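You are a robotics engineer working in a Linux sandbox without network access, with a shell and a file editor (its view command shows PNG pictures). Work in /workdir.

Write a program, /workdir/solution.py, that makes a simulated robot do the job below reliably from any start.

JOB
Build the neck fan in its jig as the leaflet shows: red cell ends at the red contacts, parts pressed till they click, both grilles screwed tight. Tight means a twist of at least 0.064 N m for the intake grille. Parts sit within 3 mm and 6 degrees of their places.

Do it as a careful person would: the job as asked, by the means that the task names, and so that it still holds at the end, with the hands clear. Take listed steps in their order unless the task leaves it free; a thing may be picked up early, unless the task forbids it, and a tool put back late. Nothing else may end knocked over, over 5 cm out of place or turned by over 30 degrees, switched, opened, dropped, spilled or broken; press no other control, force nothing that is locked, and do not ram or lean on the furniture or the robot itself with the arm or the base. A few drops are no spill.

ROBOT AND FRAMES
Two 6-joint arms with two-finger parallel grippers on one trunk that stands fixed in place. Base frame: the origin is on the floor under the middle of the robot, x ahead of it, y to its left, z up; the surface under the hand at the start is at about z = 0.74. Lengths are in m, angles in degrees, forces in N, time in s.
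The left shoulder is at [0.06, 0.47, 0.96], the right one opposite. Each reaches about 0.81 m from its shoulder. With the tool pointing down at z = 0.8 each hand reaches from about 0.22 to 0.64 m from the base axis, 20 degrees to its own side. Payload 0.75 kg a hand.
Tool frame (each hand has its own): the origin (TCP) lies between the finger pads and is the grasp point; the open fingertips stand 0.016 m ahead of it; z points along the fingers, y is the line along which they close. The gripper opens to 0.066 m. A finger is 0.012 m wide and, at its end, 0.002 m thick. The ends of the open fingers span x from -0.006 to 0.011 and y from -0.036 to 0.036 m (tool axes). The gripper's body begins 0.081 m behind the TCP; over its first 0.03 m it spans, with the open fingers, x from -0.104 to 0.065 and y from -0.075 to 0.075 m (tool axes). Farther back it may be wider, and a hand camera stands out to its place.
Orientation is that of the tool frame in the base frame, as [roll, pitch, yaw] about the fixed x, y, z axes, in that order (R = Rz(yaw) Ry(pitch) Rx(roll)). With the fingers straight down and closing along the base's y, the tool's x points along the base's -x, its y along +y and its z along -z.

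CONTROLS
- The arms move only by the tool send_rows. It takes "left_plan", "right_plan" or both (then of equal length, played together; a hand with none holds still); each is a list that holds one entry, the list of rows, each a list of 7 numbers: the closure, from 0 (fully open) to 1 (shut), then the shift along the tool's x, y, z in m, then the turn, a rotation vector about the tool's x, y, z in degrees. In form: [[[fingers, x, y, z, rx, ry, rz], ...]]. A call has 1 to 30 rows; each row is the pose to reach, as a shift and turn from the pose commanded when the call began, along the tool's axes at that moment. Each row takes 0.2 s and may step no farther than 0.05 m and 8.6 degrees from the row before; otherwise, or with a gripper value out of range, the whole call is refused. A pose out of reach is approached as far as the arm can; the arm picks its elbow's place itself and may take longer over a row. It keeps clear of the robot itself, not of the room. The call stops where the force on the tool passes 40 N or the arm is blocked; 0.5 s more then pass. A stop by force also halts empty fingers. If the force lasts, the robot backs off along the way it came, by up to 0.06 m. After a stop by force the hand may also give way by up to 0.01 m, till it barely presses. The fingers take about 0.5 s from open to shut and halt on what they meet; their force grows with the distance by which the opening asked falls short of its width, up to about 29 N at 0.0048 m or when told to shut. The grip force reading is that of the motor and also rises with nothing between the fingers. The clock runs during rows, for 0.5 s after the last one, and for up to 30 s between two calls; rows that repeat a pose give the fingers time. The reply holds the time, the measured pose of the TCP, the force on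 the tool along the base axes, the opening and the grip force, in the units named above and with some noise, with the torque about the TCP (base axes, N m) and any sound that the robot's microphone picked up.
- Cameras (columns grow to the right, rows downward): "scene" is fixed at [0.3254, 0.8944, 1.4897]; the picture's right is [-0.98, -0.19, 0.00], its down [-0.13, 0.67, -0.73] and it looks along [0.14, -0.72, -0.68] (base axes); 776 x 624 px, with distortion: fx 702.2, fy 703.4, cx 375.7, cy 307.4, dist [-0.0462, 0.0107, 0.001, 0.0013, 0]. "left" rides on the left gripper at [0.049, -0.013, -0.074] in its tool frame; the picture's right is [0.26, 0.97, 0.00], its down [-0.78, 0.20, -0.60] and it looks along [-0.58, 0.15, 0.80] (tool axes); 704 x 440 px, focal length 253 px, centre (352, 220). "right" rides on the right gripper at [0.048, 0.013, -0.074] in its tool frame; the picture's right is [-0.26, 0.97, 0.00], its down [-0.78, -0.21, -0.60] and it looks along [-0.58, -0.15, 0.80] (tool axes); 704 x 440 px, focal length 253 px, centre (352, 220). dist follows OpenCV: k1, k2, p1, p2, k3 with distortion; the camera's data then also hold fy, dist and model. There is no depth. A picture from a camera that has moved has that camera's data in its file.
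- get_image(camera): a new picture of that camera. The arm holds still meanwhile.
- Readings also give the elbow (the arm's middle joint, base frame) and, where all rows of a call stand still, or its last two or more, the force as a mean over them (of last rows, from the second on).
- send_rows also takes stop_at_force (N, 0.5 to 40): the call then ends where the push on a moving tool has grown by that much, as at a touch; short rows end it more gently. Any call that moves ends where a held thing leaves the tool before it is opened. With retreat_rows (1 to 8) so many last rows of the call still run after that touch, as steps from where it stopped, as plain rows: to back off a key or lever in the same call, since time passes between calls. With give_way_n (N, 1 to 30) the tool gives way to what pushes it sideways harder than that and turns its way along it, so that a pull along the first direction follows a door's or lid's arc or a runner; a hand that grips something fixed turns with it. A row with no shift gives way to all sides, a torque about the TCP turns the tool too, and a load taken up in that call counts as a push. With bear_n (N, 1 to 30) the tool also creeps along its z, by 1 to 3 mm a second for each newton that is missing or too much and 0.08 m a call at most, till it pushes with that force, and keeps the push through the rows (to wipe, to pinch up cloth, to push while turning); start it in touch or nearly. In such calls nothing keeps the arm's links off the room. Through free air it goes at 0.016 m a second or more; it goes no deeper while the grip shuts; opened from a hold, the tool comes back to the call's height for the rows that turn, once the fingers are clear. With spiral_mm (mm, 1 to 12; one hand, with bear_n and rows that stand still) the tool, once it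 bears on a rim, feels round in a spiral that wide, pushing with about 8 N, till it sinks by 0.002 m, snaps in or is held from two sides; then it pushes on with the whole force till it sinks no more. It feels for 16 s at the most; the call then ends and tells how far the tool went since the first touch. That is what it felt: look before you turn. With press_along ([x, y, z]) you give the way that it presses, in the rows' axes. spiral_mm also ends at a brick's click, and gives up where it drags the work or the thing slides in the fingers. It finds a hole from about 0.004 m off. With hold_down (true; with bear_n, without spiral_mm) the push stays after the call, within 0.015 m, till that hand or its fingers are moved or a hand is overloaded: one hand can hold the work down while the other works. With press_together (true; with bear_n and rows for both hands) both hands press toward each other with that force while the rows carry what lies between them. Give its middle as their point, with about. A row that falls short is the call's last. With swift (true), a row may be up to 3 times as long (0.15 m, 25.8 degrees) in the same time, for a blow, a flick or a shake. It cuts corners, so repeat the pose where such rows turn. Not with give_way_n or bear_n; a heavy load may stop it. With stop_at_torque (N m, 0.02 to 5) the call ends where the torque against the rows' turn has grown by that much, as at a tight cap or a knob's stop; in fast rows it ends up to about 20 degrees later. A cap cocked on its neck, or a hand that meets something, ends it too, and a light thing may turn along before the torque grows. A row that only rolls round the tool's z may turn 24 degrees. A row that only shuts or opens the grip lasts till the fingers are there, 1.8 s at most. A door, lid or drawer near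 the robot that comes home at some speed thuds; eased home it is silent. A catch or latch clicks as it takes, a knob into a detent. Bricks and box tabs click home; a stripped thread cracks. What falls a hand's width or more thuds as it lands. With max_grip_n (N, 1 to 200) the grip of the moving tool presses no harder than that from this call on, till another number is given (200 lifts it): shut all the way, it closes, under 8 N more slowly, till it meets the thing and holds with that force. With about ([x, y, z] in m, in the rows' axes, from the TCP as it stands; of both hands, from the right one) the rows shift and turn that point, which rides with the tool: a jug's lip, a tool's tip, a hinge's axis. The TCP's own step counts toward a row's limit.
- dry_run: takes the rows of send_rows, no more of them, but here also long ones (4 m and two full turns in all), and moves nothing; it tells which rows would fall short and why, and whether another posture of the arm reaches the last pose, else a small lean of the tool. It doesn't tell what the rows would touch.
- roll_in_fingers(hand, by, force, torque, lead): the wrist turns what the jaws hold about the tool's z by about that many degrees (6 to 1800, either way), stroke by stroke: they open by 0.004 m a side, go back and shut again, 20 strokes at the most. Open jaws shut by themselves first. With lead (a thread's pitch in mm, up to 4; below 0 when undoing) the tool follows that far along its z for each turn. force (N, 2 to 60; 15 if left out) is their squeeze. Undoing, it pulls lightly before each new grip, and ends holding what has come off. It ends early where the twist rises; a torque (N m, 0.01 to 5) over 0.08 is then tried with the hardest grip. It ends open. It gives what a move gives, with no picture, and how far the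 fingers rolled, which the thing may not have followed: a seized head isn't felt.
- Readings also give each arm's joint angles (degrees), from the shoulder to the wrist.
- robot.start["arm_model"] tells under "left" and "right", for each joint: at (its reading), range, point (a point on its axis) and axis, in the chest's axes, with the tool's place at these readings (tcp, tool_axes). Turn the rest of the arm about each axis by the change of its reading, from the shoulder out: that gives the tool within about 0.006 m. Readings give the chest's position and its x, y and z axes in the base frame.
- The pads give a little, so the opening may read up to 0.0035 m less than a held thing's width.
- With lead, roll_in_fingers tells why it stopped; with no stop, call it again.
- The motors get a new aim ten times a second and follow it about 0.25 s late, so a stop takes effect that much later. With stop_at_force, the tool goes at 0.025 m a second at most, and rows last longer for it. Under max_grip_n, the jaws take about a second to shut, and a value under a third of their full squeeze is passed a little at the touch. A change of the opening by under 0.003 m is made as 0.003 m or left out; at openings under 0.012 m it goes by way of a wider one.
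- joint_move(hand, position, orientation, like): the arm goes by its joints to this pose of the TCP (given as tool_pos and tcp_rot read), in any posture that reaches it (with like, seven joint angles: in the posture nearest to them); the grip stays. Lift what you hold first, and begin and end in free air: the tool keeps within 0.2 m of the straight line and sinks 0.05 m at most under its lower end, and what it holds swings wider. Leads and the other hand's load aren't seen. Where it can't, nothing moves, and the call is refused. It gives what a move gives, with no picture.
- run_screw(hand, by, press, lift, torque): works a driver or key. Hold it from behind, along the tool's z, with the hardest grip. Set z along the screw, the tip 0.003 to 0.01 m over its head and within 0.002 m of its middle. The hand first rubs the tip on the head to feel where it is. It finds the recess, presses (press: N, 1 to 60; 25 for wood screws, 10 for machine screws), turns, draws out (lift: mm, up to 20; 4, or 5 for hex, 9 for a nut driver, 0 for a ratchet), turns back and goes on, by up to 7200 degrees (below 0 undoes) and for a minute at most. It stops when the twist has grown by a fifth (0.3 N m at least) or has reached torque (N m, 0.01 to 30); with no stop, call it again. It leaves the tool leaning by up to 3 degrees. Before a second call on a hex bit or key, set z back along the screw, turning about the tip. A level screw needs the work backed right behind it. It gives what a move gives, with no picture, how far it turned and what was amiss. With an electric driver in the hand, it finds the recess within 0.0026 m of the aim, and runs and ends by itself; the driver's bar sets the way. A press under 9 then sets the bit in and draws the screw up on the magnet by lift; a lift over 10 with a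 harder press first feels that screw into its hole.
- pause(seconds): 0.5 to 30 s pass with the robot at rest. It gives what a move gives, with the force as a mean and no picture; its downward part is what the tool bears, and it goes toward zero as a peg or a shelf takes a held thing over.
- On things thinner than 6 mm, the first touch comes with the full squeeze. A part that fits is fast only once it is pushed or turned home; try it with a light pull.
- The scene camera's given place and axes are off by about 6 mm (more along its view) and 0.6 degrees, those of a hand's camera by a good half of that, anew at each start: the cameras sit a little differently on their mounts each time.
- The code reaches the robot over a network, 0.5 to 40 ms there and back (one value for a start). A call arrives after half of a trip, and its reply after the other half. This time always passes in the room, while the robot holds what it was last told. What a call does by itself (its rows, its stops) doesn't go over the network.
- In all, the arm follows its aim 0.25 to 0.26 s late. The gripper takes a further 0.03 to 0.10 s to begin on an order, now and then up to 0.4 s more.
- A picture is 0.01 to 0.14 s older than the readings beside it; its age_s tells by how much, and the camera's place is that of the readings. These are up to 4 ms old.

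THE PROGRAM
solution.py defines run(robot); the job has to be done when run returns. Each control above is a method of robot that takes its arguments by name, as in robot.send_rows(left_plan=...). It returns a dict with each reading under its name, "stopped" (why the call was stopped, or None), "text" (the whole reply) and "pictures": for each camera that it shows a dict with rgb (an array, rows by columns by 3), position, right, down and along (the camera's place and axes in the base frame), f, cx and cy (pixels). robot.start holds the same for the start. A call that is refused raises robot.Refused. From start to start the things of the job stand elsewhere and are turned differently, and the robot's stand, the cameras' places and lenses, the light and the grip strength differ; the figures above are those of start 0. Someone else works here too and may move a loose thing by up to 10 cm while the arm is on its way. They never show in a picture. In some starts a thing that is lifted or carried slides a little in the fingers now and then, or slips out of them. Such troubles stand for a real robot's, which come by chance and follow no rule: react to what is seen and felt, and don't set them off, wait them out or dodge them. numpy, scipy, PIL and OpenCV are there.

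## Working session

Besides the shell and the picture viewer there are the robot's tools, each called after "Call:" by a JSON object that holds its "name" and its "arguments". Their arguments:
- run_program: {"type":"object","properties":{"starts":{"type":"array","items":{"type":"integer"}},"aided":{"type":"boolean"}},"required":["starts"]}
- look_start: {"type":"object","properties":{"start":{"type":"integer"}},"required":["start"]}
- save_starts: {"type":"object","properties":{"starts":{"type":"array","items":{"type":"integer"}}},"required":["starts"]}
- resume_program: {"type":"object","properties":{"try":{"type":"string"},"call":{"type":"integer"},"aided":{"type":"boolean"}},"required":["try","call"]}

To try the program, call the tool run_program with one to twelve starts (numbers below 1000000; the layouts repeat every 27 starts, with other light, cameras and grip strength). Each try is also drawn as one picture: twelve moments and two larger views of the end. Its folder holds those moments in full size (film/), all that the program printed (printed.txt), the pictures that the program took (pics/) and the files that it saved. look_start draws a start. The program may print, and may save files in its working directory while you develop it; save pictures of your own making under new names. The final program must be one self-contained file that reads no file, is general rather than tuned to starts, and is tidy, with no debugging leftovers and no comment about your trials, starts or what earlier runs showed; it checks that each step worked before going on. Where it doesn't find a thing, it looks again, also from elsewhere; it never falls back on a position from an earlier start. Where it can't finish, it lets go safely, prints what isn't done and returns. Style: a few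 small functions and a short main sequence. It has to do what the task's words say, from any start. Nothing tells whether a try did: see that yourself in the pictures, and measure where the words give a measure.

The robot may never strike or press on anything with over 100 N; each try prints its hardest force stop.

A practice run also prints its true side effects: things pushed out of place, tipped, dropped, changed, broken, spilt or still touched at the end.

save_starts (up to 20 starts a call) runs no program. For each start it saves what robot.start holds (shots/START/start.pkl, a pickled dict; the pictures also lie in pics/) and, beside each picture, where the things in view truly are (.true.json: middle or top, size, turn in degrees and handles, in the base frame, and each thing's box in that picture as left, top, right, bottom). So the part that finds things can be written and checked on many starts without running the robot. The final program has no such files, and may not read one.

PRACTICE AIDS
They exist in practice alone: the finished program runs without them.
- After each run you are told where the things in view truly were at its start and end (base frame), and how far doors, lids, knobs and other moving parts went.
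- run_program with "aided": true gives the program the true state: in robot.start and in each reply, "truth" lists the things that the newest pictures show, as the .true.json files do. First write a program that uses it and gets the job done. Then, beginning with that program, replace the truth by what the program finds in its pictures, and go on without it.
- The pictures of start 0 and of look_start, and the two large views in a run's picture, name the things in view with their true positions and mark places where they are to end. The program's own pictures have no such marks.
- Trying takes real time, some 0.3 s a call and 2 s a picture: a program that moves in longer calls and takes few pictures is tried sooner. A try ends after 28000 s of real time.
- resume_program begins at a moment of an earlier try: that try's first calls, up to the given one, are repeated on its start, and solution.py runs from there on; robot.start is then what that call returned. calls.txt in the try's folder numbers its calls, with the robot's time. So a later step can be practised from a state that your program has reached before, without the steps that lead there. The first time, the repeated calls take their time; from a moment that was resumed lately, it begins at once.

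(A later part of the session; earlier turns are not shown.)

```bash
cd /workdir && sed -n 1,520p solution.py
```

```text
"""Builds the neck fan in its jig. Lengths are in mm and angles in degrees; z = 0 is the table top.

Parts are found by fitting small 3D models to the edges in the hand cameras' pictures. The jig
serves as the calibration target for both arms, and the fingertips for the cameras' mounts.
"""
import collections
import functools
import itertools

import cv2
import numpy as np
from numpy.linalg import inv, norm
from scipy.optimize import least_squares
from scipy.spatial.transform import Rotation


# ---------------------------------------------------------------- poses

def shift(x=0, y=0, z=0):
    T = np.eye(4)
    T[:3, 3] = x, y, z
    return T


def turn(axis, angle):
    """The turn about axis 0, 1 or 2; for an array of angles, an array of poses."""
    angle, i, j = np.radians(angle), (axis + 1) % 3, (axis + 2) % 3
    T = np.tile(np.eye(4), np.shape(angle) + (1, 1))
    T[..., i, i] = T[..., j, j] = np.cos(angle)
    T[..., j, i], T[..., i, j] = np.sin(angle), -np.sin(angle)
    return T


def to_twist(T):
    return np.concatenate([T[..., :3, 3], Rotation.from_matrix(T[..., :3, :3]).as_rotvec(degrees=True)], -1)


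def from_twist(v):
    T = shift(*v[:3])
    T[:3, :3] = Rotation.from_rotvec(v[3:], degrees=True).as_matrix()
    return T


def apply(T, points):
    return np.asarray(points) @ np.swapaxes(T[..., :3, :3], -1, -2) + (T[:3, 3] if T.ndim == 2 else T[..., None, :3, 3])


def unit(v):
    return v / (norm(v, axis=-1, keepdims=True) + 1e-12)


def level(T):
    """The pose on the table below T, with T's heading."""
    return shift(*T[:2, 3]) @ turn(2, np.degrees(np.arctan2(T[1, 0], T[0, 0])))


def lean(T):
    """The angle between a pose's z axis and the vertical."""
    return np.degrees(np.arccos(np.minimum(np.abs(T[..., 2, 2]), 1)))


def apart(A, B):
    return norm(A[:2, 3] - B[:2, 3])


LOW, HIGH = np.array([-550, -750]), np.array([650, 750])  # the corners of all maps of the table
SQUARES = np.dstack(np.meshgrid(*(np.arange(a + 2, b, 4) for a, b in zip(LOW, HIGH))))


def cells(points, size):
    """The rows and columns of these points in a map with squares of this size."""
    i, j = np.moveaxis(np.clip(points[..., :2] - LOW, 0, HIGH - LOW - 1).astype(int) // size, -1, 0)
    return j, i


# ---------------------------------------------------------------- shapes

class Shape:
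    """Coloured triangles and their edges, each edge with the normals on its two sides."""

    def __init__(self, faces, colours, edges, sides, sharp):
        self.faces, self.colours, self.edges, self.sides, self.sharp = faces, colours, edges, sides, sharp

    def __add__(self, other):
        return Shape(*(np.concatenate(pair) for pair in zip(vars(self).values(), vars(other).values())))

    def __radd__(self, zero):
        return self

    def at(self, T):
        return Shape(apply(T, self.faces), self.colours, apply(T, self.edges), self.sides @ T[:3, :3].T, self.sharp)

    def only_edges(self, keep):
        return Shape(self.faces, self.colours, self.edges[keep], self.sides[keep], self.sharp[keep])


def loft(rings, colour):
    """The skin over a row of closed rings, with one colour in all or one for each band."""
    A = np.asarray(rings, float)
    B, (m, n) = np.roll(A, -1, 1), A.shape[:2]
    colour = np.broadcast_to(np.reshape(colour, (-1, 1, 3)).astype(float), (m - 1, n, 3))
    normal = unit(np.cross(B[1:] - A[:-1], A[1:] - B[:-1]))
    padded = np.concatenate([-normal[:1], normal, -normal[-1:]])
    faces = np.concatenate([np.stack([A[:-1], B[:-1], B[1:]], 2), np.stack([A[:-1], B[1:], A[1:]], 2)]).reshape(-1, 3, 3)
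    edges = np.concatenate([np.stack([A, B], 2), np.stack([A[:-1], A[1:]], 2)]).reshape(-1, 2, 3)
    sides = np.concatenate([np.stack([padded[:-1], padded[1:]], 2),
                            np.stack([np.roll(normal, 1, 1), normal], 2)]).reshape(-1, 2, 3)
    sharp = (sides[:, 0] * sides[:, 1]).sum(1) < 0.75
    sharp[n:(m - 1) * n] |= (colour[1:] != colour[:-1]).any(2).ravel()
    solid = norm(np.cross(faces[:, 1] - faces[:, 0], faces[:, 2] - faces[:, 0]), axis=1) > 1e-6
    shape = Shape(faces[solid], np.concatenate([colour, colour]).reshape(-1, 3)[solid], edges, sides, sharp)
    return shape.only_edges(norm(edges[:, 1] - edges[:, 0], axis=1) > 1e-6)


def stack(levels, colour):
    """The skin over a row of (outline, height)."""
    return loft([np.c_[outline, np.full(len(outline), z)] for outline, z in levels], colour)


def arc(r, start=0, end=345, n=24, x=0, y=0):
    a = np.radians(np.linspace(start, end, n))
    return np.c_[x + r * np.cos(a), y + r * np.sin(a)]


def oblong(dx, dy, x=0, y=0):
    return np.array([[1, -1], [1, 1], [-1, 1], [-1, -1]]) * [dx / 2, dy / 2] + [x, y]


def lathe(profile, colour, x=0, y=0, n=24):
    return stack([(arc(r, 0, 360 - 360 / n, n, x, y), z) for r, z in profile], colour)


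def prism(outline, low, high, colour):
    middle = 0 * outline + outline.mean(0)
    return stack([(middle, low), (outline, low), (outline, high), (middle, high)], colour)


def patch(outline, z, colour):
    """A flat mark that faces up."""
    return stack([(outline, z + 0.05), (0 * outline + outline.mean(0), z + 0.05)], colour)


def from_above(shape, low, high, cell):
    """Heights and colours of a shape seen from above, between two corners; rows run along y."""
    image = np.zeros((*np.ceil((high - low) / cell).astype(int)[::-1], 4), np.float32) + np.float32([0, *TABLE])
    A, B, C = shape.faces.transpose(1, 0, 2)
    tops, upward = shape.faces[:, :, 2].max(1), unit(np.cross(B - A, C - A))[:, 2]
    corners = np.int32(((shape.faces[:, :, :2] - low) / cell - 0.5) * 16)
    for k in sorted(np.flatnonzero(upward > 0.05), key=tops.__getitem__):
        cv2.fillConvexPoly(image, corners[k], (tops[k], *shape.colours[k] * (0.55 + 0.45 * upward[k])), shift=4)
    return image[..., 0], image[..., 1:]


# ---------------------------------------------------------------- the things, each in its own frame

TABLE, FOAM, PLATE, DARK = (45, 100, 82), (80, 77, 75), (205, 198, 196), (30, 32, 32)
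BLUE, RED, BRASS, STEEL = (175, 200, 225), (222, 68, 62), (170, 140, 40), (150, 165, 180)
SHINE, WHITE, COPPER, GREY = (215, 210, 205), (240, 235, 228), (130, 75, 48), (150, 148, 152)
ORANGE, PURPLE, NAVY, GREEN, SPOKES = (240, 170, 95), (158, 110, 202), (68, 96, 155), (25, 100, 48), (92, 94, 96)


def pod(inset):
    return np.r_[arc(31 - inset, 85.2, 274.8, 19), arc(21 - inset, -85.2, 85.2, 13, x=120)]


def curved_bar(ends, low, high, colour, x):
    """A bar round the point x; ends are the angles at which its inner, middle and outer lines end."""
    lines = np.stack([arc(r, -end, end, 21, x) for r, end in zip((54.1, 66, 78.3), ends)], 1)
    lines = np.r_[lines[:1, [1, 1, 1]], lines, lines[-1:, [1, 1, 1]]]
    return loft([np.r_[np.c_[line, [high] * 3], np.c_[line, [low] * 3][::-1]] for line in lines], colour)


def shell_shape():
    """The shell as it lies in the jig. Its frame, on the table midway between the shafts, is the world's."""
    one = stack([(pod(0), 15.6), (pod(0), 16.9), (pod(2.4), 16.9), (pod(1.2), 19.9), (pod(4.2), 19.9),
                 (pod(4.2), 11.3), (0 * pod(0) + [50, 0], 11.3)], BLUE)
    one += prism(oblong(2.2, 12, 102), 11.3, 24, RED) + prism(oblong(2.2, 12, 33.75), 11.3, 24, STEEL)
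    one += lathe([(3.45, 11.3), (3.45, 21), (1.9, 21), (1.9, 36), (1.25, 41.4), (0, 41.4)],
                 [BRASS, BRASS, STEEL, SHINE, SHINE], n=12)
    for side in (1, -1):
        one += sum(prism(oblong(4, 2.6, x, side * 10.9), 11.3, 20.3, BLUE) for x in (43.9, 91.9))
        one += lathe([(3, 11.3), (3, 16.1), (1.3, 16.1), (1.3, 20.5), (0, 20.5)], BLUE, 118.8, side * 8.8, 12)
    band = curved_bar((65.3, 65, 68.6), 15.6, 22.5, BLUE, 119.6)
    band += sum(lathe([(3, 22.5), (3, 28), (0, 28)], BLUE, 170.2, y, 12) for y in (42.5, -42.5))
    return one.at(shift(y=66)) + one.at(shift(y=-66)) + band


def jig_shape():
    plate, foam = oblong(263.8, 249.1, 83), oblong(245.8, 211.4, 83)
    return stack([(plate, 0), (plate, 8), (foam, 8), (foam, 16), (oblong(223, 189, 83), 11), (oblong(0, 0, 83), 11)],
                 [PLATE, PLATE, FOAM, FOAM, FOAM])


def leaflet_shape():
    """A sheet that leans back from the middle of its foot."""
    rings = [[(z / 2, 210, z), (z / 2 + 1, 210, z), (z / 2 + 1, -210, z), (z / 2, -210, z)][::-1] for z in range(0, 266, 24)]
    return loft(rings, WHITE)


def board_shape(colour):
    holes = sum(patch(arc(1.8, 0, 330, 12, y=y), 0, DARK) for y in (8.85, -8.85))
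    return prism(oblong(19.1, 23), 0, 1.5, colour) + holes.at(shift(z=1.5)) + holes.at(turn(1, 180))


def cover_shape(opening):
    middle = 0 * pod(0) + [50, 0]
    body = stack([(middle, 0), (pod(0), 0), (pod(0), 15.5), (pod(0.65), 18.3), (middle, 18.3)], BLUE)
    return body + patch(arc(18.4, 0, 348.75, 32), 18.3, (50, 75, 75)) + patch(opening, 18.3, DARK)


def finger_shape(opening):
    """Both fingers in the tool's frame; only the edges near their tips are exact."""
    tip = [(8.45, 0, 16.4), (8.45, 0.6, 16.4), (-2, 0.6, 16.4), (-2, 0, 16.4)]
    rings = np.array([[(0, 25, -62)] * 4, [(36, 7, -62), (38, 42, -62), (-15, 42, -62), (-29, 7, -62)],
                      [(23, 4.9, -36), (18.5, 24.7, -36), (-12, 24.7, -36), (-20.2, 4.9, -36)],
                      tip, [np.mean(tip, 0)] * 4]) + [0, opening / 2 + 0.15, 0]
    pair = loft(rings, DARK) + loft(rings[:, ::-1] * [1, -1, 1], DARK)
    return pair.only_edges(pair.edges[:, :, 2].max(1) > 0)


def hand_points(opening):
    """Points in the tool's frame: close together on the fingertips, farther apart on the rest of the hand."""
    tips = [(x, side * (opening / 2 + y), 16.4 - back) for side in (1, -1) for back in range(0, 41, 4)
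            for x in np.linspace(-2 - 0.35 * back, 8.5 + 0.28 * back, 3 + back // 8) for y in (0.1 * back, 0.6 + 0.47 * back)]
    blocks = [((-20, 23), (-25 - opening / 2, 25 + opening / 2), -36), ((-29, 38), (-42 - opening / 2, 42 + opening / 2), -62),
              ((-25, 25), (-78, 78), -81), ((40, 68), (-27, 27), -66), ((-106, 72), (-27, 27), -88), ((-60, 60), (-50, 50), -170)]
    body = [(x, y, z) for xs, ys, z in blocks for x in np.linspace(*xs, 4) for y in np.linspace(*ys, 5)]
    return np.array(tips), np.array(body)


def hold(x, y, z, yaw, tilt):
    """The tool's pose in a part's frame, with the fingertips at x, y, z: their middle, or their lower end if tilted."""
    return shift(x, y, z + abs(tilt) / 60) @ turn(2, yaw) @ turn(1, -tilt) @ DOWN @ inv(TIP @ shift(np.clip(tilt / 8, -4, 4)))


class Kind:
    """A sort of part: its shape, the angle after which it is alike again (0 if round) and where it can be pinched.

    Each pinch is (x, y, z, yaw, width). Each side is (axis, angle, z, depth, width): a turn by which it can topple, and where
    it is then pinched along that axis. Rests are its usual poses on the table, spins the turns that make no difference,
    skews the angles by which the closing fingers may turn it, and sway how far it can pitch and roll when it falls.
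    """

    def __init__(self, shape, period, pinches, sides=(), rests=(np.eye(4),), spins=None, skews=(), sway=(180, 110)):
        self.shape, self.period, self.sides, self.rests, self.skews, self.sway = shape, period, sides, rests, np.array(skews), sway
        self.spins = turn(2, np.arange(0, 360, period or 15)) if spins is None else spins
        points = shape.faces.reshape(-1, 3)
        self.middle = shift(*(points.min(0) + points.max(0)) / 2)
        self.radius = norm(apply(inv(self.middle), points), axis=1).max()
        self.holds = [(hold(*place, tilt), width) for *place, width in pinches for tilt in TILTS]
        self.turners = [(shift(z=z) @ turn(axis, -angle) @ hold(0, 0, -depth, yaw - 90 * axis, tilt), width)
                        for axis, angle, z, depth, width in sides for yaw in (90, 270) for tilt in TILTS]
        if not period:
            self.turners += [(self.middle @ turn(0, 180) @ inv(self.middle) @ grip, width) for grip, width in self.holds]

    def on_table(self, T):
        """The pose in which the part touches the table while it leans as at T."""
        T = inv(level(T)) @ T
        return shift(*(self.middle - T @ self.middle)[:2, 3], -apply(T, self.shape.faces)[..., 2].min()) @ T

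    def stages(self, pose):
        """The legs that a part may need from this pose on, the last first: its holds, and how it is let go and picked up."""
        stages = [(self.holds, self.rests[-1], self.rests[-1])] * 3
        if self.sides and pose[2, 2] < 0.95:
            axis, angle, *_ = max(self.sides, key=lambda side: abs(pose[2, 1 - side[0]]))
            leaning, lying, over = (self.on_table(turn(axis, a)) for a in (30, angle, 180))
            stages += [(self.turners, *pair) for pair in ((shift(z=1) @ leaning, lying), (lying, lying), (lying, over), (over, over))]
        return stages


def disc(shape, x, z):
    """A round kind of part that is pinched at x, z."""
    width, _, height = np.ptp(shape.faces.reshape(-1, 3), axis=0)
    return Kind(shape, 0, [(x, 0, z, 0, width)], [(1, 90, height / 2, 3.3, width)])


DOWN, TIP, TILTS = turn(1, 180), shift(3.2, 0, 16.4), (*range(-40, 41, 8), 44, 48, 52)
SHELL, JIG, LEAFLET, TOP = shell_shape(), jig_shape(), leaflet_shape(), patch(oblong(600, 1300, 100), -0.2, TABLE)
MOTOR = lathe([(0, 0), (11.15, 0), (11.15, 9.5), (9.7, 9.5), (9.7, 9), (5.5, 9), (5.5, 9.5), (4, 9.5), (4, 0.1), (0, 0.1)],
              [DARK, (60, 70, 65), SHINE, COPPER, COPPER, COPPER, SHINE, DARK, DARK])
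IMPELLER = lathe([(0, 0), (22, 0), (22.1, 18.6), (19.6, 18.6), (19.6, 11.5), (2, 11.5), (0, 11.5)], [WHITE] * 5 + [DARK], n=32)
CELL = lathe([(0, -32.3), (9.1, -32.3), (9.1, 21.5), (9.1, 32.3), (4, 32.3), (0, 32.3)], [STEEL, PURPLE, RED, RED, STEEL])
SWITCH = board_shape([GREEN, (75, 128, 90), (78, 128, 92)]) + prism(oblong(12, 12), 1.5, 11.5, (55, 56, 55)) + lathe([(2.05, 11.5), (2.05, 25.6), (0, 25.6)], WHITE, n=12)
SOCKET = board_shape(NAVY) + prism(oblong(9.2, 11.3), 1.5, 15.9, [SHINE, (60, 80, 115), SHINE]) + patch(oblong(2.6, 8), 15.9, (80, 80, 80))
GRILLE = lathe([(0, 0), (2.5, 0), (5.5, 0), (19.1, 0), (23.6, 0), (23.6, 9.6), (19.1, 9.6), (5.5, 9.6), (0, 9.6)],
               [(70, 70, 72), GREY, SPOKES, GREY, GREY, GREY, SPOKES, GREY], n=32)
BUTTON = lathe([(0, 0), (2.3, 0), (7, 0), (7, 7.6), (5.87, 9.6), (0, 9.6)], [(150, 85, 35), ORANGE, ORANGE, (205, 120, 50), ORANGE])
COVER_PINCHES = [(x, 0, 6, yaw, 62.2 - x / 6) for x in (35, 55, 80) for yaw in (0, 180)]
BOARD_SIDES = [(1, 108, 0.75, 3.3, 23), (1, 108, 0.75, 0.5, 23), (0, 112, 0.75, 3.3, 19.1)]
KINDS = {
    'motor': disc(MOTOR, 0, 4.5),
    'impeller': disc(IMPELLER, 0, 11),
    'cell': Kind(CELL.at(turn(1, 90)), 360, [(0, 0, -4, yaw, 18.2) for yaw in (0, 180)], rests=[shift(z=14.5), shift(z=9.1)],
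                 spins=turn(0, np.arange(-24, 25, 12)), sway=(40, 0)),
    'switch board': Kind(SWITCH, 180, [(0, 0, 4.5, yaw, 12) for yaw in (0, 90)] + [(0, 0, 15, yaw, 4.1) for yaw in (30, 45, 60, 120, 135, 150)],
                         BOARD_SIDES, [shift(z=6) @ turn(1, -108) @ shift(z=-13), np.eye(4)]),
    'charge board': Kind(SOCKET, 180, [(0, 0, 7, 0, 11.3), (0, 0, 7, 90, 9.2)], BOARD_SIDES),
    'socket cover': Kind(cover_shape(oblong(5, 10.6, 119.4)), 360, COVER_PINCHES, sway=(20, 35)),
    'button cover': Kind(cover_shape(arc(3.9, x=119.4)), 360, COVER_PINCHES, sway=(20, 35)),
    'grille': disc(GRILLE, -1.5, 4),
    'pad': Kind(curved_bar((69.3, 69, 72.5), 0, 13.5, GREY, -66), 360,
                [(*arc(66, a, a, 1, -66)[0], 4 if abs(a) < 50 else 7, a + yaw, 24.2) for a in range(-60, 61, 12) for yaw in (90, -90)],
                skews=(-24, -12, 12, 24), sway=(35, 20)),
    'button': disc(BUTTON, 0, 2),
}

# How each part goes in: the heights above its place at which it meets something, the height at which it
# can come to rest before it is pressed or turned, and where fingertips can press it (x, y, z, opening).
Fitting = collections.namedtuple('Fitting', 'gates give tops')
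FITTINGS = {
    'motor': Fitting((30, 10), 4, [(0, 0, 9.5, 13)]),
    'impeller': Fitting((20,), 4, [(0, 0, 11.5, 12)]),
    'cell': Fitting((12,), 3.5, [(0, 0, 9.1, 0)]),
    'switch board': Fitting((5,), 3.5, [(0, 0, 11.5, 7.5), (0, 0, 25.6, 0)]),
    'charge board': Fitting((5,), 3.5, [(0, 0, 15.9, 4)]),
    'socket cover': Fitting((14,), 4, [(55, 0, 18.3, 0)]),
    'button cover': Fitting((12,), 4, [(55, 0, 18.3, 0)]),
    'grille': Fitting((7,), 4.5, []),
    'pad': Fitting((6,), 3, [(-5, 0, 13.5, 0), (-13, 30, 13.5, 0), (-13, -30, 13.5, 0)]),
    'button': Fitting((6,), 3.5, [(0, 0, 9.6, 0)]),
}

# The leaflet's steps: each part with its place in the shell.
STEPS = [('motor', 0, 66, 11.3), ('motor', 0, -66, 11.3), ('impeller', 0, 66, 12.8), ('impeller', 0, -66, 12.8),
         ('cell', 67.9, 66, 20.7), ('cell', 67.9, -66, 20.7),
         ('switch board', 118.8, -66, 16.1), ('charge board', 118.8, 66, 16.1),
         ('socket cover', 0, 66, 17.3), ('button cover', 0, -66, 17.3), ('grille', 0, 66, 35.7), ('grille', 0, -66, 35.7),
         ('pad', 185.6, 0, 22.5), ('button', 118.8, -66, 37)]


# ---------------------------------------------------------------- fitting shapes to pictures

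class View:
    """A picture, evened out in brightness, with the camera's pose as the arm's model gives it."""

    def __init__(self, picture, pose, hand):
        rgb = picture['rgb'].astype(np.float32)
        green = rgb[..., 1][rgb[..., 1] > 1.25 * rgb[..., 0] + 5]
        self.rgb = rgb * (np.clip(TABLE[1] / np.median(green), 0.7, 1.5) if green.size > 5000 else 1)
        self.f, self.centre = picture['f'], np.array([picture['cx'], picture['cy']]) - 0.5
        self.size, self.pose, self.hand = np.array(rgb.shape[1::-1]), pose, hand

    def project(self, points):
        return points[..., :2] / np.maximum(points[..., 2:], 0.1) * self.f + self.centre

    def rays(self, uv):
        return np.concatenate([(uv - self.centre) / self.f, np.ones_like(uv[..., :1])], -1)

    def colours(self, uv):
        return cv2.remap(self.rgb, uv.astype(np.float32), None, cv2.INTER_LINEAR, borderMode=cv2.BORDER_REPLICATE)


def cast(view, scene, uv):
    """Depth and shaded colour that the scene (in the camera's frame) gives at these pixels."""
    A, B, C = scene.faces.transpose(1, 0, 2)
    volume, corners = (A * np.cross(B, C)).sum(1), view.project(scene.faces)
    aside = (corners.max(1) < uv.min(0)).any(1) | (corners.min(1) > uv.max(0)).any(1)
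    ahead = scene.faces[:, :, 2] > 0
    front = np.flatnonzero((volume < 0) & ahead.any(1) & ~(aside & ahead.all(1)))
    A, B, C, volume = A[front], B[front], C[front], volume[front]
    walls = [np.cross(P, Q).T.astype(np.float32) for P, Q in ((A, B), (B, C), (C, A))]
    shade = 0.55 + 0.45 * np.clip(unit(np.cross(B - A, C - A)) @ view.pose[2, :3], -0.3, 1)
    paint = np.r_[scene.colours[front] * shade[:, None], [TABLE]]
    rays, depth, face = view.rays(uv).astype(np.float32), np.full(len(uv), 2000.), np.full(len(uv), -1)
    for k in range(0, len(uv), 512):
        a, b, c = (rays[k:k + 512] @ wall for wall in walls)
        i, j = np.nonzero(np.maximum(np.maximum(a, b), c) <= 0)
        t = volume[j] / (a[i, j] + b[i, j] + c[i, j] - 1e-12)
        order = np.argsort(-t)
        depth[k + i[order]], face[k + i[order]] = t[order], j[order]
    return depth, paint[face]


def visible_edges(view, shape, T, others, count):
    """Points on the edges that the shape shows at T: own coordinates, pixels, normals, contrasts."""
    seen = shape.at(T)
    facing = (seen.sides * seen.edges[:, :1]).sum(2) < 0
    live = np.flatnonzero(np.where(seen.sharp, facing.any(1), facing[:, 0] != facing[:, 1]))
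    a, b = shape.edges[live, 0], shape.edges[live, 1]
    length = norm(b - a, axis=1) * view.f / np.maximum(norm(seen.edges[live].mean(1), axis=1), 30)
    total = np.cumsum(length)
    marks = np.arange(0, total[-1], max(1.0, total[-1] / count))
    k = np.searchsorted(total, marks)
    own = a[k] + (b - a)[k] * ((total[k] - marks) / length[k])[:, None]
    points = apply(T, own)
    uv = view.project(points)
    normal = unit((view.project(apply(T, own + 0.01 * unit(b - a)[k])) - uv)[:, ::-1] * [1, -1])
    ok = (points[:, 2] > 15) & (uv > 3).all(1) & (uv < view.size - 4).all(1)
    own, z, uv, normal = own[ok], points[ok, 2], uv[ok], normal[ok]
    if not ok.any():
        return own, uv, normal, own
    depth, paint = cast(view, seen + others if others else seen, np.r_[uv, uv + normal, uv - normal])
    depth, (_, outer, inner) = depth.reshape(3, -1), paint.reshape(3, -1, 3)
    ok = (depth[0] > z - 0.4) & (depth[1:].min(0) > z - 6) & (norm(outer - inner, axis=1) > 25)
    return own[ok], uv[ok], normal[ok], (outer - inner)[ok]


def colour_steps(view, uv, normal, contrast, reach):
    """Places and strengths of the steps along the normals whose colours change the expected way."""
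    s = np.arange(-reach - 1, reach + 1.1, 0.5)
    grid, side = uv[:, None] + s[:, None] * normal[:, None], normal[:, None, ::-1] * [1, -1]
    line = sum(view.colours(grid + k * side) for k in (-1, 0, 1)) / 3
    slope = line[:, 3:] - line[:, :-3]
    along = (slope * unit(contrast)[:, None]).sum(2)
    power = along - 0.5 * np.sqrt(np.maximum((slope ** 2).sum(2) - along ** 2, 0))
    a, b, c = power[:, :-2], power[:, 1:-1], power[:, 2:]
    peak = (b >= a) & (b > c) & (b > 5)
    strength = np.where(peak, b, 0)
    where = s[2:-3] + 0.25 + np.where(peak, 0.25 * (c - a) / (2 * b - a - c + 1e-6), 0)
    return where, strength / (strength.max(1, keepdims=True) + 20)


def nearest_step(where, strength, at, sigma):
    weight = strength ** 2 * np.exp(-0.5 * ((where - at[:, None]) / sigma) ** 2)
    total = weight.sum(1) + 1e-9
    return (weight * where).sum(1) / total - at, total / (total + 0.06)


def fit(view, shape, frame, spread, others=None, reaches=(8, 3), count=400, start=np.eye(4)):
    """Moves the shape from the given frame (world) until its edges meet those of the picture.

    spread holds the doubt in each of the frame's six freedoms; a seventh unknown is how far bright
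    areas bleed into dark ones. Returns the new frame, the share of edges met and the covariance.
    """
    origin, move, bleed = inv(view.pose) @ frame, start, 0
    others = sum(S for S in (view.hand, others and others.at(inv(view.pose))) if S)
    info = prior = np.diag(1 / np.square([*spread, 0.3]))
    for reach in reaches:
        own, uv, normal, contrast = visible_edges(view, shape, origin @ move, others, count)
        if len(own) < 12:
            return frame @ move, 0, inv(prior)[:6, :6]
        where, strength = colour_steps(view, uv, normal, contrast, reach)
        trust, darkward = np.minimum(norm(contrast, axis=1) / 120, 1), np.clip(contrast.sum(1) / -250, -1, 1)
        for sigma in np.geomspace(reach / 2, max(reach / 8, 0.6), 8):
            T = origin @ move
            points = apply(T, own)
            at = ((view.project(points) - uv) * normal).sum(1) + bleed * darkward
            miss, met = nearest_step(where, strength, at, sigma)
            pull = np.c_[normal, -(normal * points[:, :2]).sum(1) / points[:, 2]] * view.f / points[:, 2:] @ T[:3, :3]
            J = np.c_[pull, np.radians(np.cross(own, pull)), darkward]
            W = J.T * met * trust / sigma ** 2 * min(0.5, 100 / len(own))
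            info = W @ J + prior
            step = np.linalg.solve(info, W @ miss - prior @ [*to_twist(move), bleed])
            move, bleed = move @ from_twist(step[:6]), bleed + step[6]
    return frame @ move, (met * trust).sum() / trust.sum(), inv(info)[:6, :6]


def covered(view, shape):
    """The pixels that the fingers and the given shape (world) cover, with a margin."""
    u, v = np.meshgrid(*(np.arange(1.5, n, 4) for n in view.size))
    scene = view.hand + shape.at(inv(view.pose)) if shape else view.hand
    mask = cast(view, scene, np.c_[u.ravel(), v.ravel()])[0].reshape(u.shape) < 2000
    return cv2.resize(cv2.dilate(np.uint8(mask), np.ones((3, 3))), view.size, interpolation=cv2.INTER_NEAREST) > 0


def search(view, shape, span, hidden, centre, radius):
    """(score, pose) wherever the flattened picture is like the shape from above, turned within the span of angles."""
    points = shape.faces.reshape(-1, 3)
    low, high, height = points.min(0)[:2] - 5, points.max(0)[:2] + 5, min(0.8 * points[:, 2].max(), 16)
    cell = np.clip(max(high - low) / 60, 1.25, 4)
    count = np.ceil((high - low) / cell).astype(int)
    template = cv2.resize(from_above(shape, low, low + count * cell, cell / 3)[1].copy(), count, interpolation=cv2.INTER_AREA)
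    image = np.where(hidden[..., None], np.float32(TABLE), view.rgb)
    half = int((radius + max(high - low) / 2) / cell)
    grain = np.float32(np.indices((2 * half, 2 * half, 3)).sum(0) % 2 * 16 - 8)
    K = np.array([[view.f, 0, view.centre[0]], [0, view.f, view.centre[1]], [0, 0, 1]])
    found = []
    for yaw in np.arange(0, max(span, 1), np.clip(1100 / max(high - low), 6, 20)):
        plane = shift(*centre) @ turn(2, yaw - span / 2) @ shift(-half * cell, -half * cell)
        H = K @ (inv(view.pose) @ plane @ shift(z=height))[:3, [0, 1, 3]] * [cell, cell, 1]
        flat = cv2.warpPerspective(image, H, (2 * half, 2 * half), flags=cv2.INTER_LINEAR | cv2.WARP_INVERSE_MAP, borderValue=TABLE)
        score = cv2.matchTemplate(flat + grain, template, cv2.TM_CCOEFF_NORMED)
        for j, i in np.argwhere((score > 0.4) & (score >= cv2.dilate(score, np.ones((15, 15))))):
            found.append((score[j, i], plane @ shift(*((np.array([i, j]) - 0.5) * cell - low))))
    best = []
    for score, pose in sorted(found, key=lambda item: -item[0]):
        if len(best) < 4 and all(apart(pose, other) > 20 for _, other in best):
            best.append((score, pose))
    return best


def likeness(view, shape, others=None):
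    """How well the picture's colours agree with a shape (world): 1 if alike, 0 if it shows only the ground."""
    seen = shape.at(inv(view.pose))
    corners = view.project(seen.faces.reshape(-1, 3))
    low, high = np.clip(corners.min(0) - 4, 0, view.size - 1), np.clip(corners.max(0) + 4, 0, view.size - 1)
    uv = np.dstack(np.meshgrid(*np.linspace(low, high, 40).T)).reshape(-1, 2)
    (depth, paint), colours = cast(view, seen, uv), view.colours(uv[None])[0]
    behind, ground = cast(view, view.hand + others.at(inv(view.pose)) if others else view.hand, uv)
    on, off = depth < behind, (depth >= 2000) & (behind >= 2000)
    bias = np.median(colours[off], 0) - TABLE if off.sum() > 50 else 0
    found, wanted = (colours - ground - bias * (behind >= 2000)[:, None])[on], (paint - ground)[on]
    return 2 * (found * wanted).sum() / ((found ** 2).sum() + (wanted ** 2).sum() + 1)


def slot_share(view, pose):
    """About 0.85 if the opening at a cover's narrow end is a slot across it, about 0.5 if it is round."""
    grid = np.dstack(np.meshgrid(*[np.arange(-9, 9.1, 0.5)] * 2, [18.3])).reshape(37, 37, 3)
    light = view.colours(view.project(apply(inv(view.pose) @ pose @ shift(119.4), grid))).sum(2)
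    moments = cv2.moments(np.maximum(light.min() + 0.55 * (np.median(light) - light.min()) - light, 0))
    return moments['mu02'] / (moments['mu02'] + moments['mu20'] + 1e-9)


def detect(view, name, hidden, centre, radius):
    """(score, name, pose) for whatever looks like such a part on the table."""
    kind, found = KINDS[name], []
    for rest in kind.rests:
        shape = kind.shape.at(rest)
        for score, place in search(view, shape, 360 if lean(rest) > 45 else kind.period, hidden, centre, radius):
            place, quality, _ = fit(view, shape, place, [5, 5, 1, 0.5, 0.5, 8 if kind.period else 0.1], JIG, (5, 3), 150)
            if 'cover' in name and (slot_share(view, place) > 0.66) != (name == 'socket cover'):
                quality /= 2
            found.append((score * quality * likeness(view, shape.at(place), JIG), name, place @ rest))
    return found


def holed(view, face):
    """Whether a face that looks up has a dark hole in its middle."""
    points = np.dstack([[arc(1), arc(4)], np.zeros((2, 24))])
    middle, ring = np.median(view.colours(view.project(apply(inv(view.pose) @ face, points))).sum(2), 1)
```

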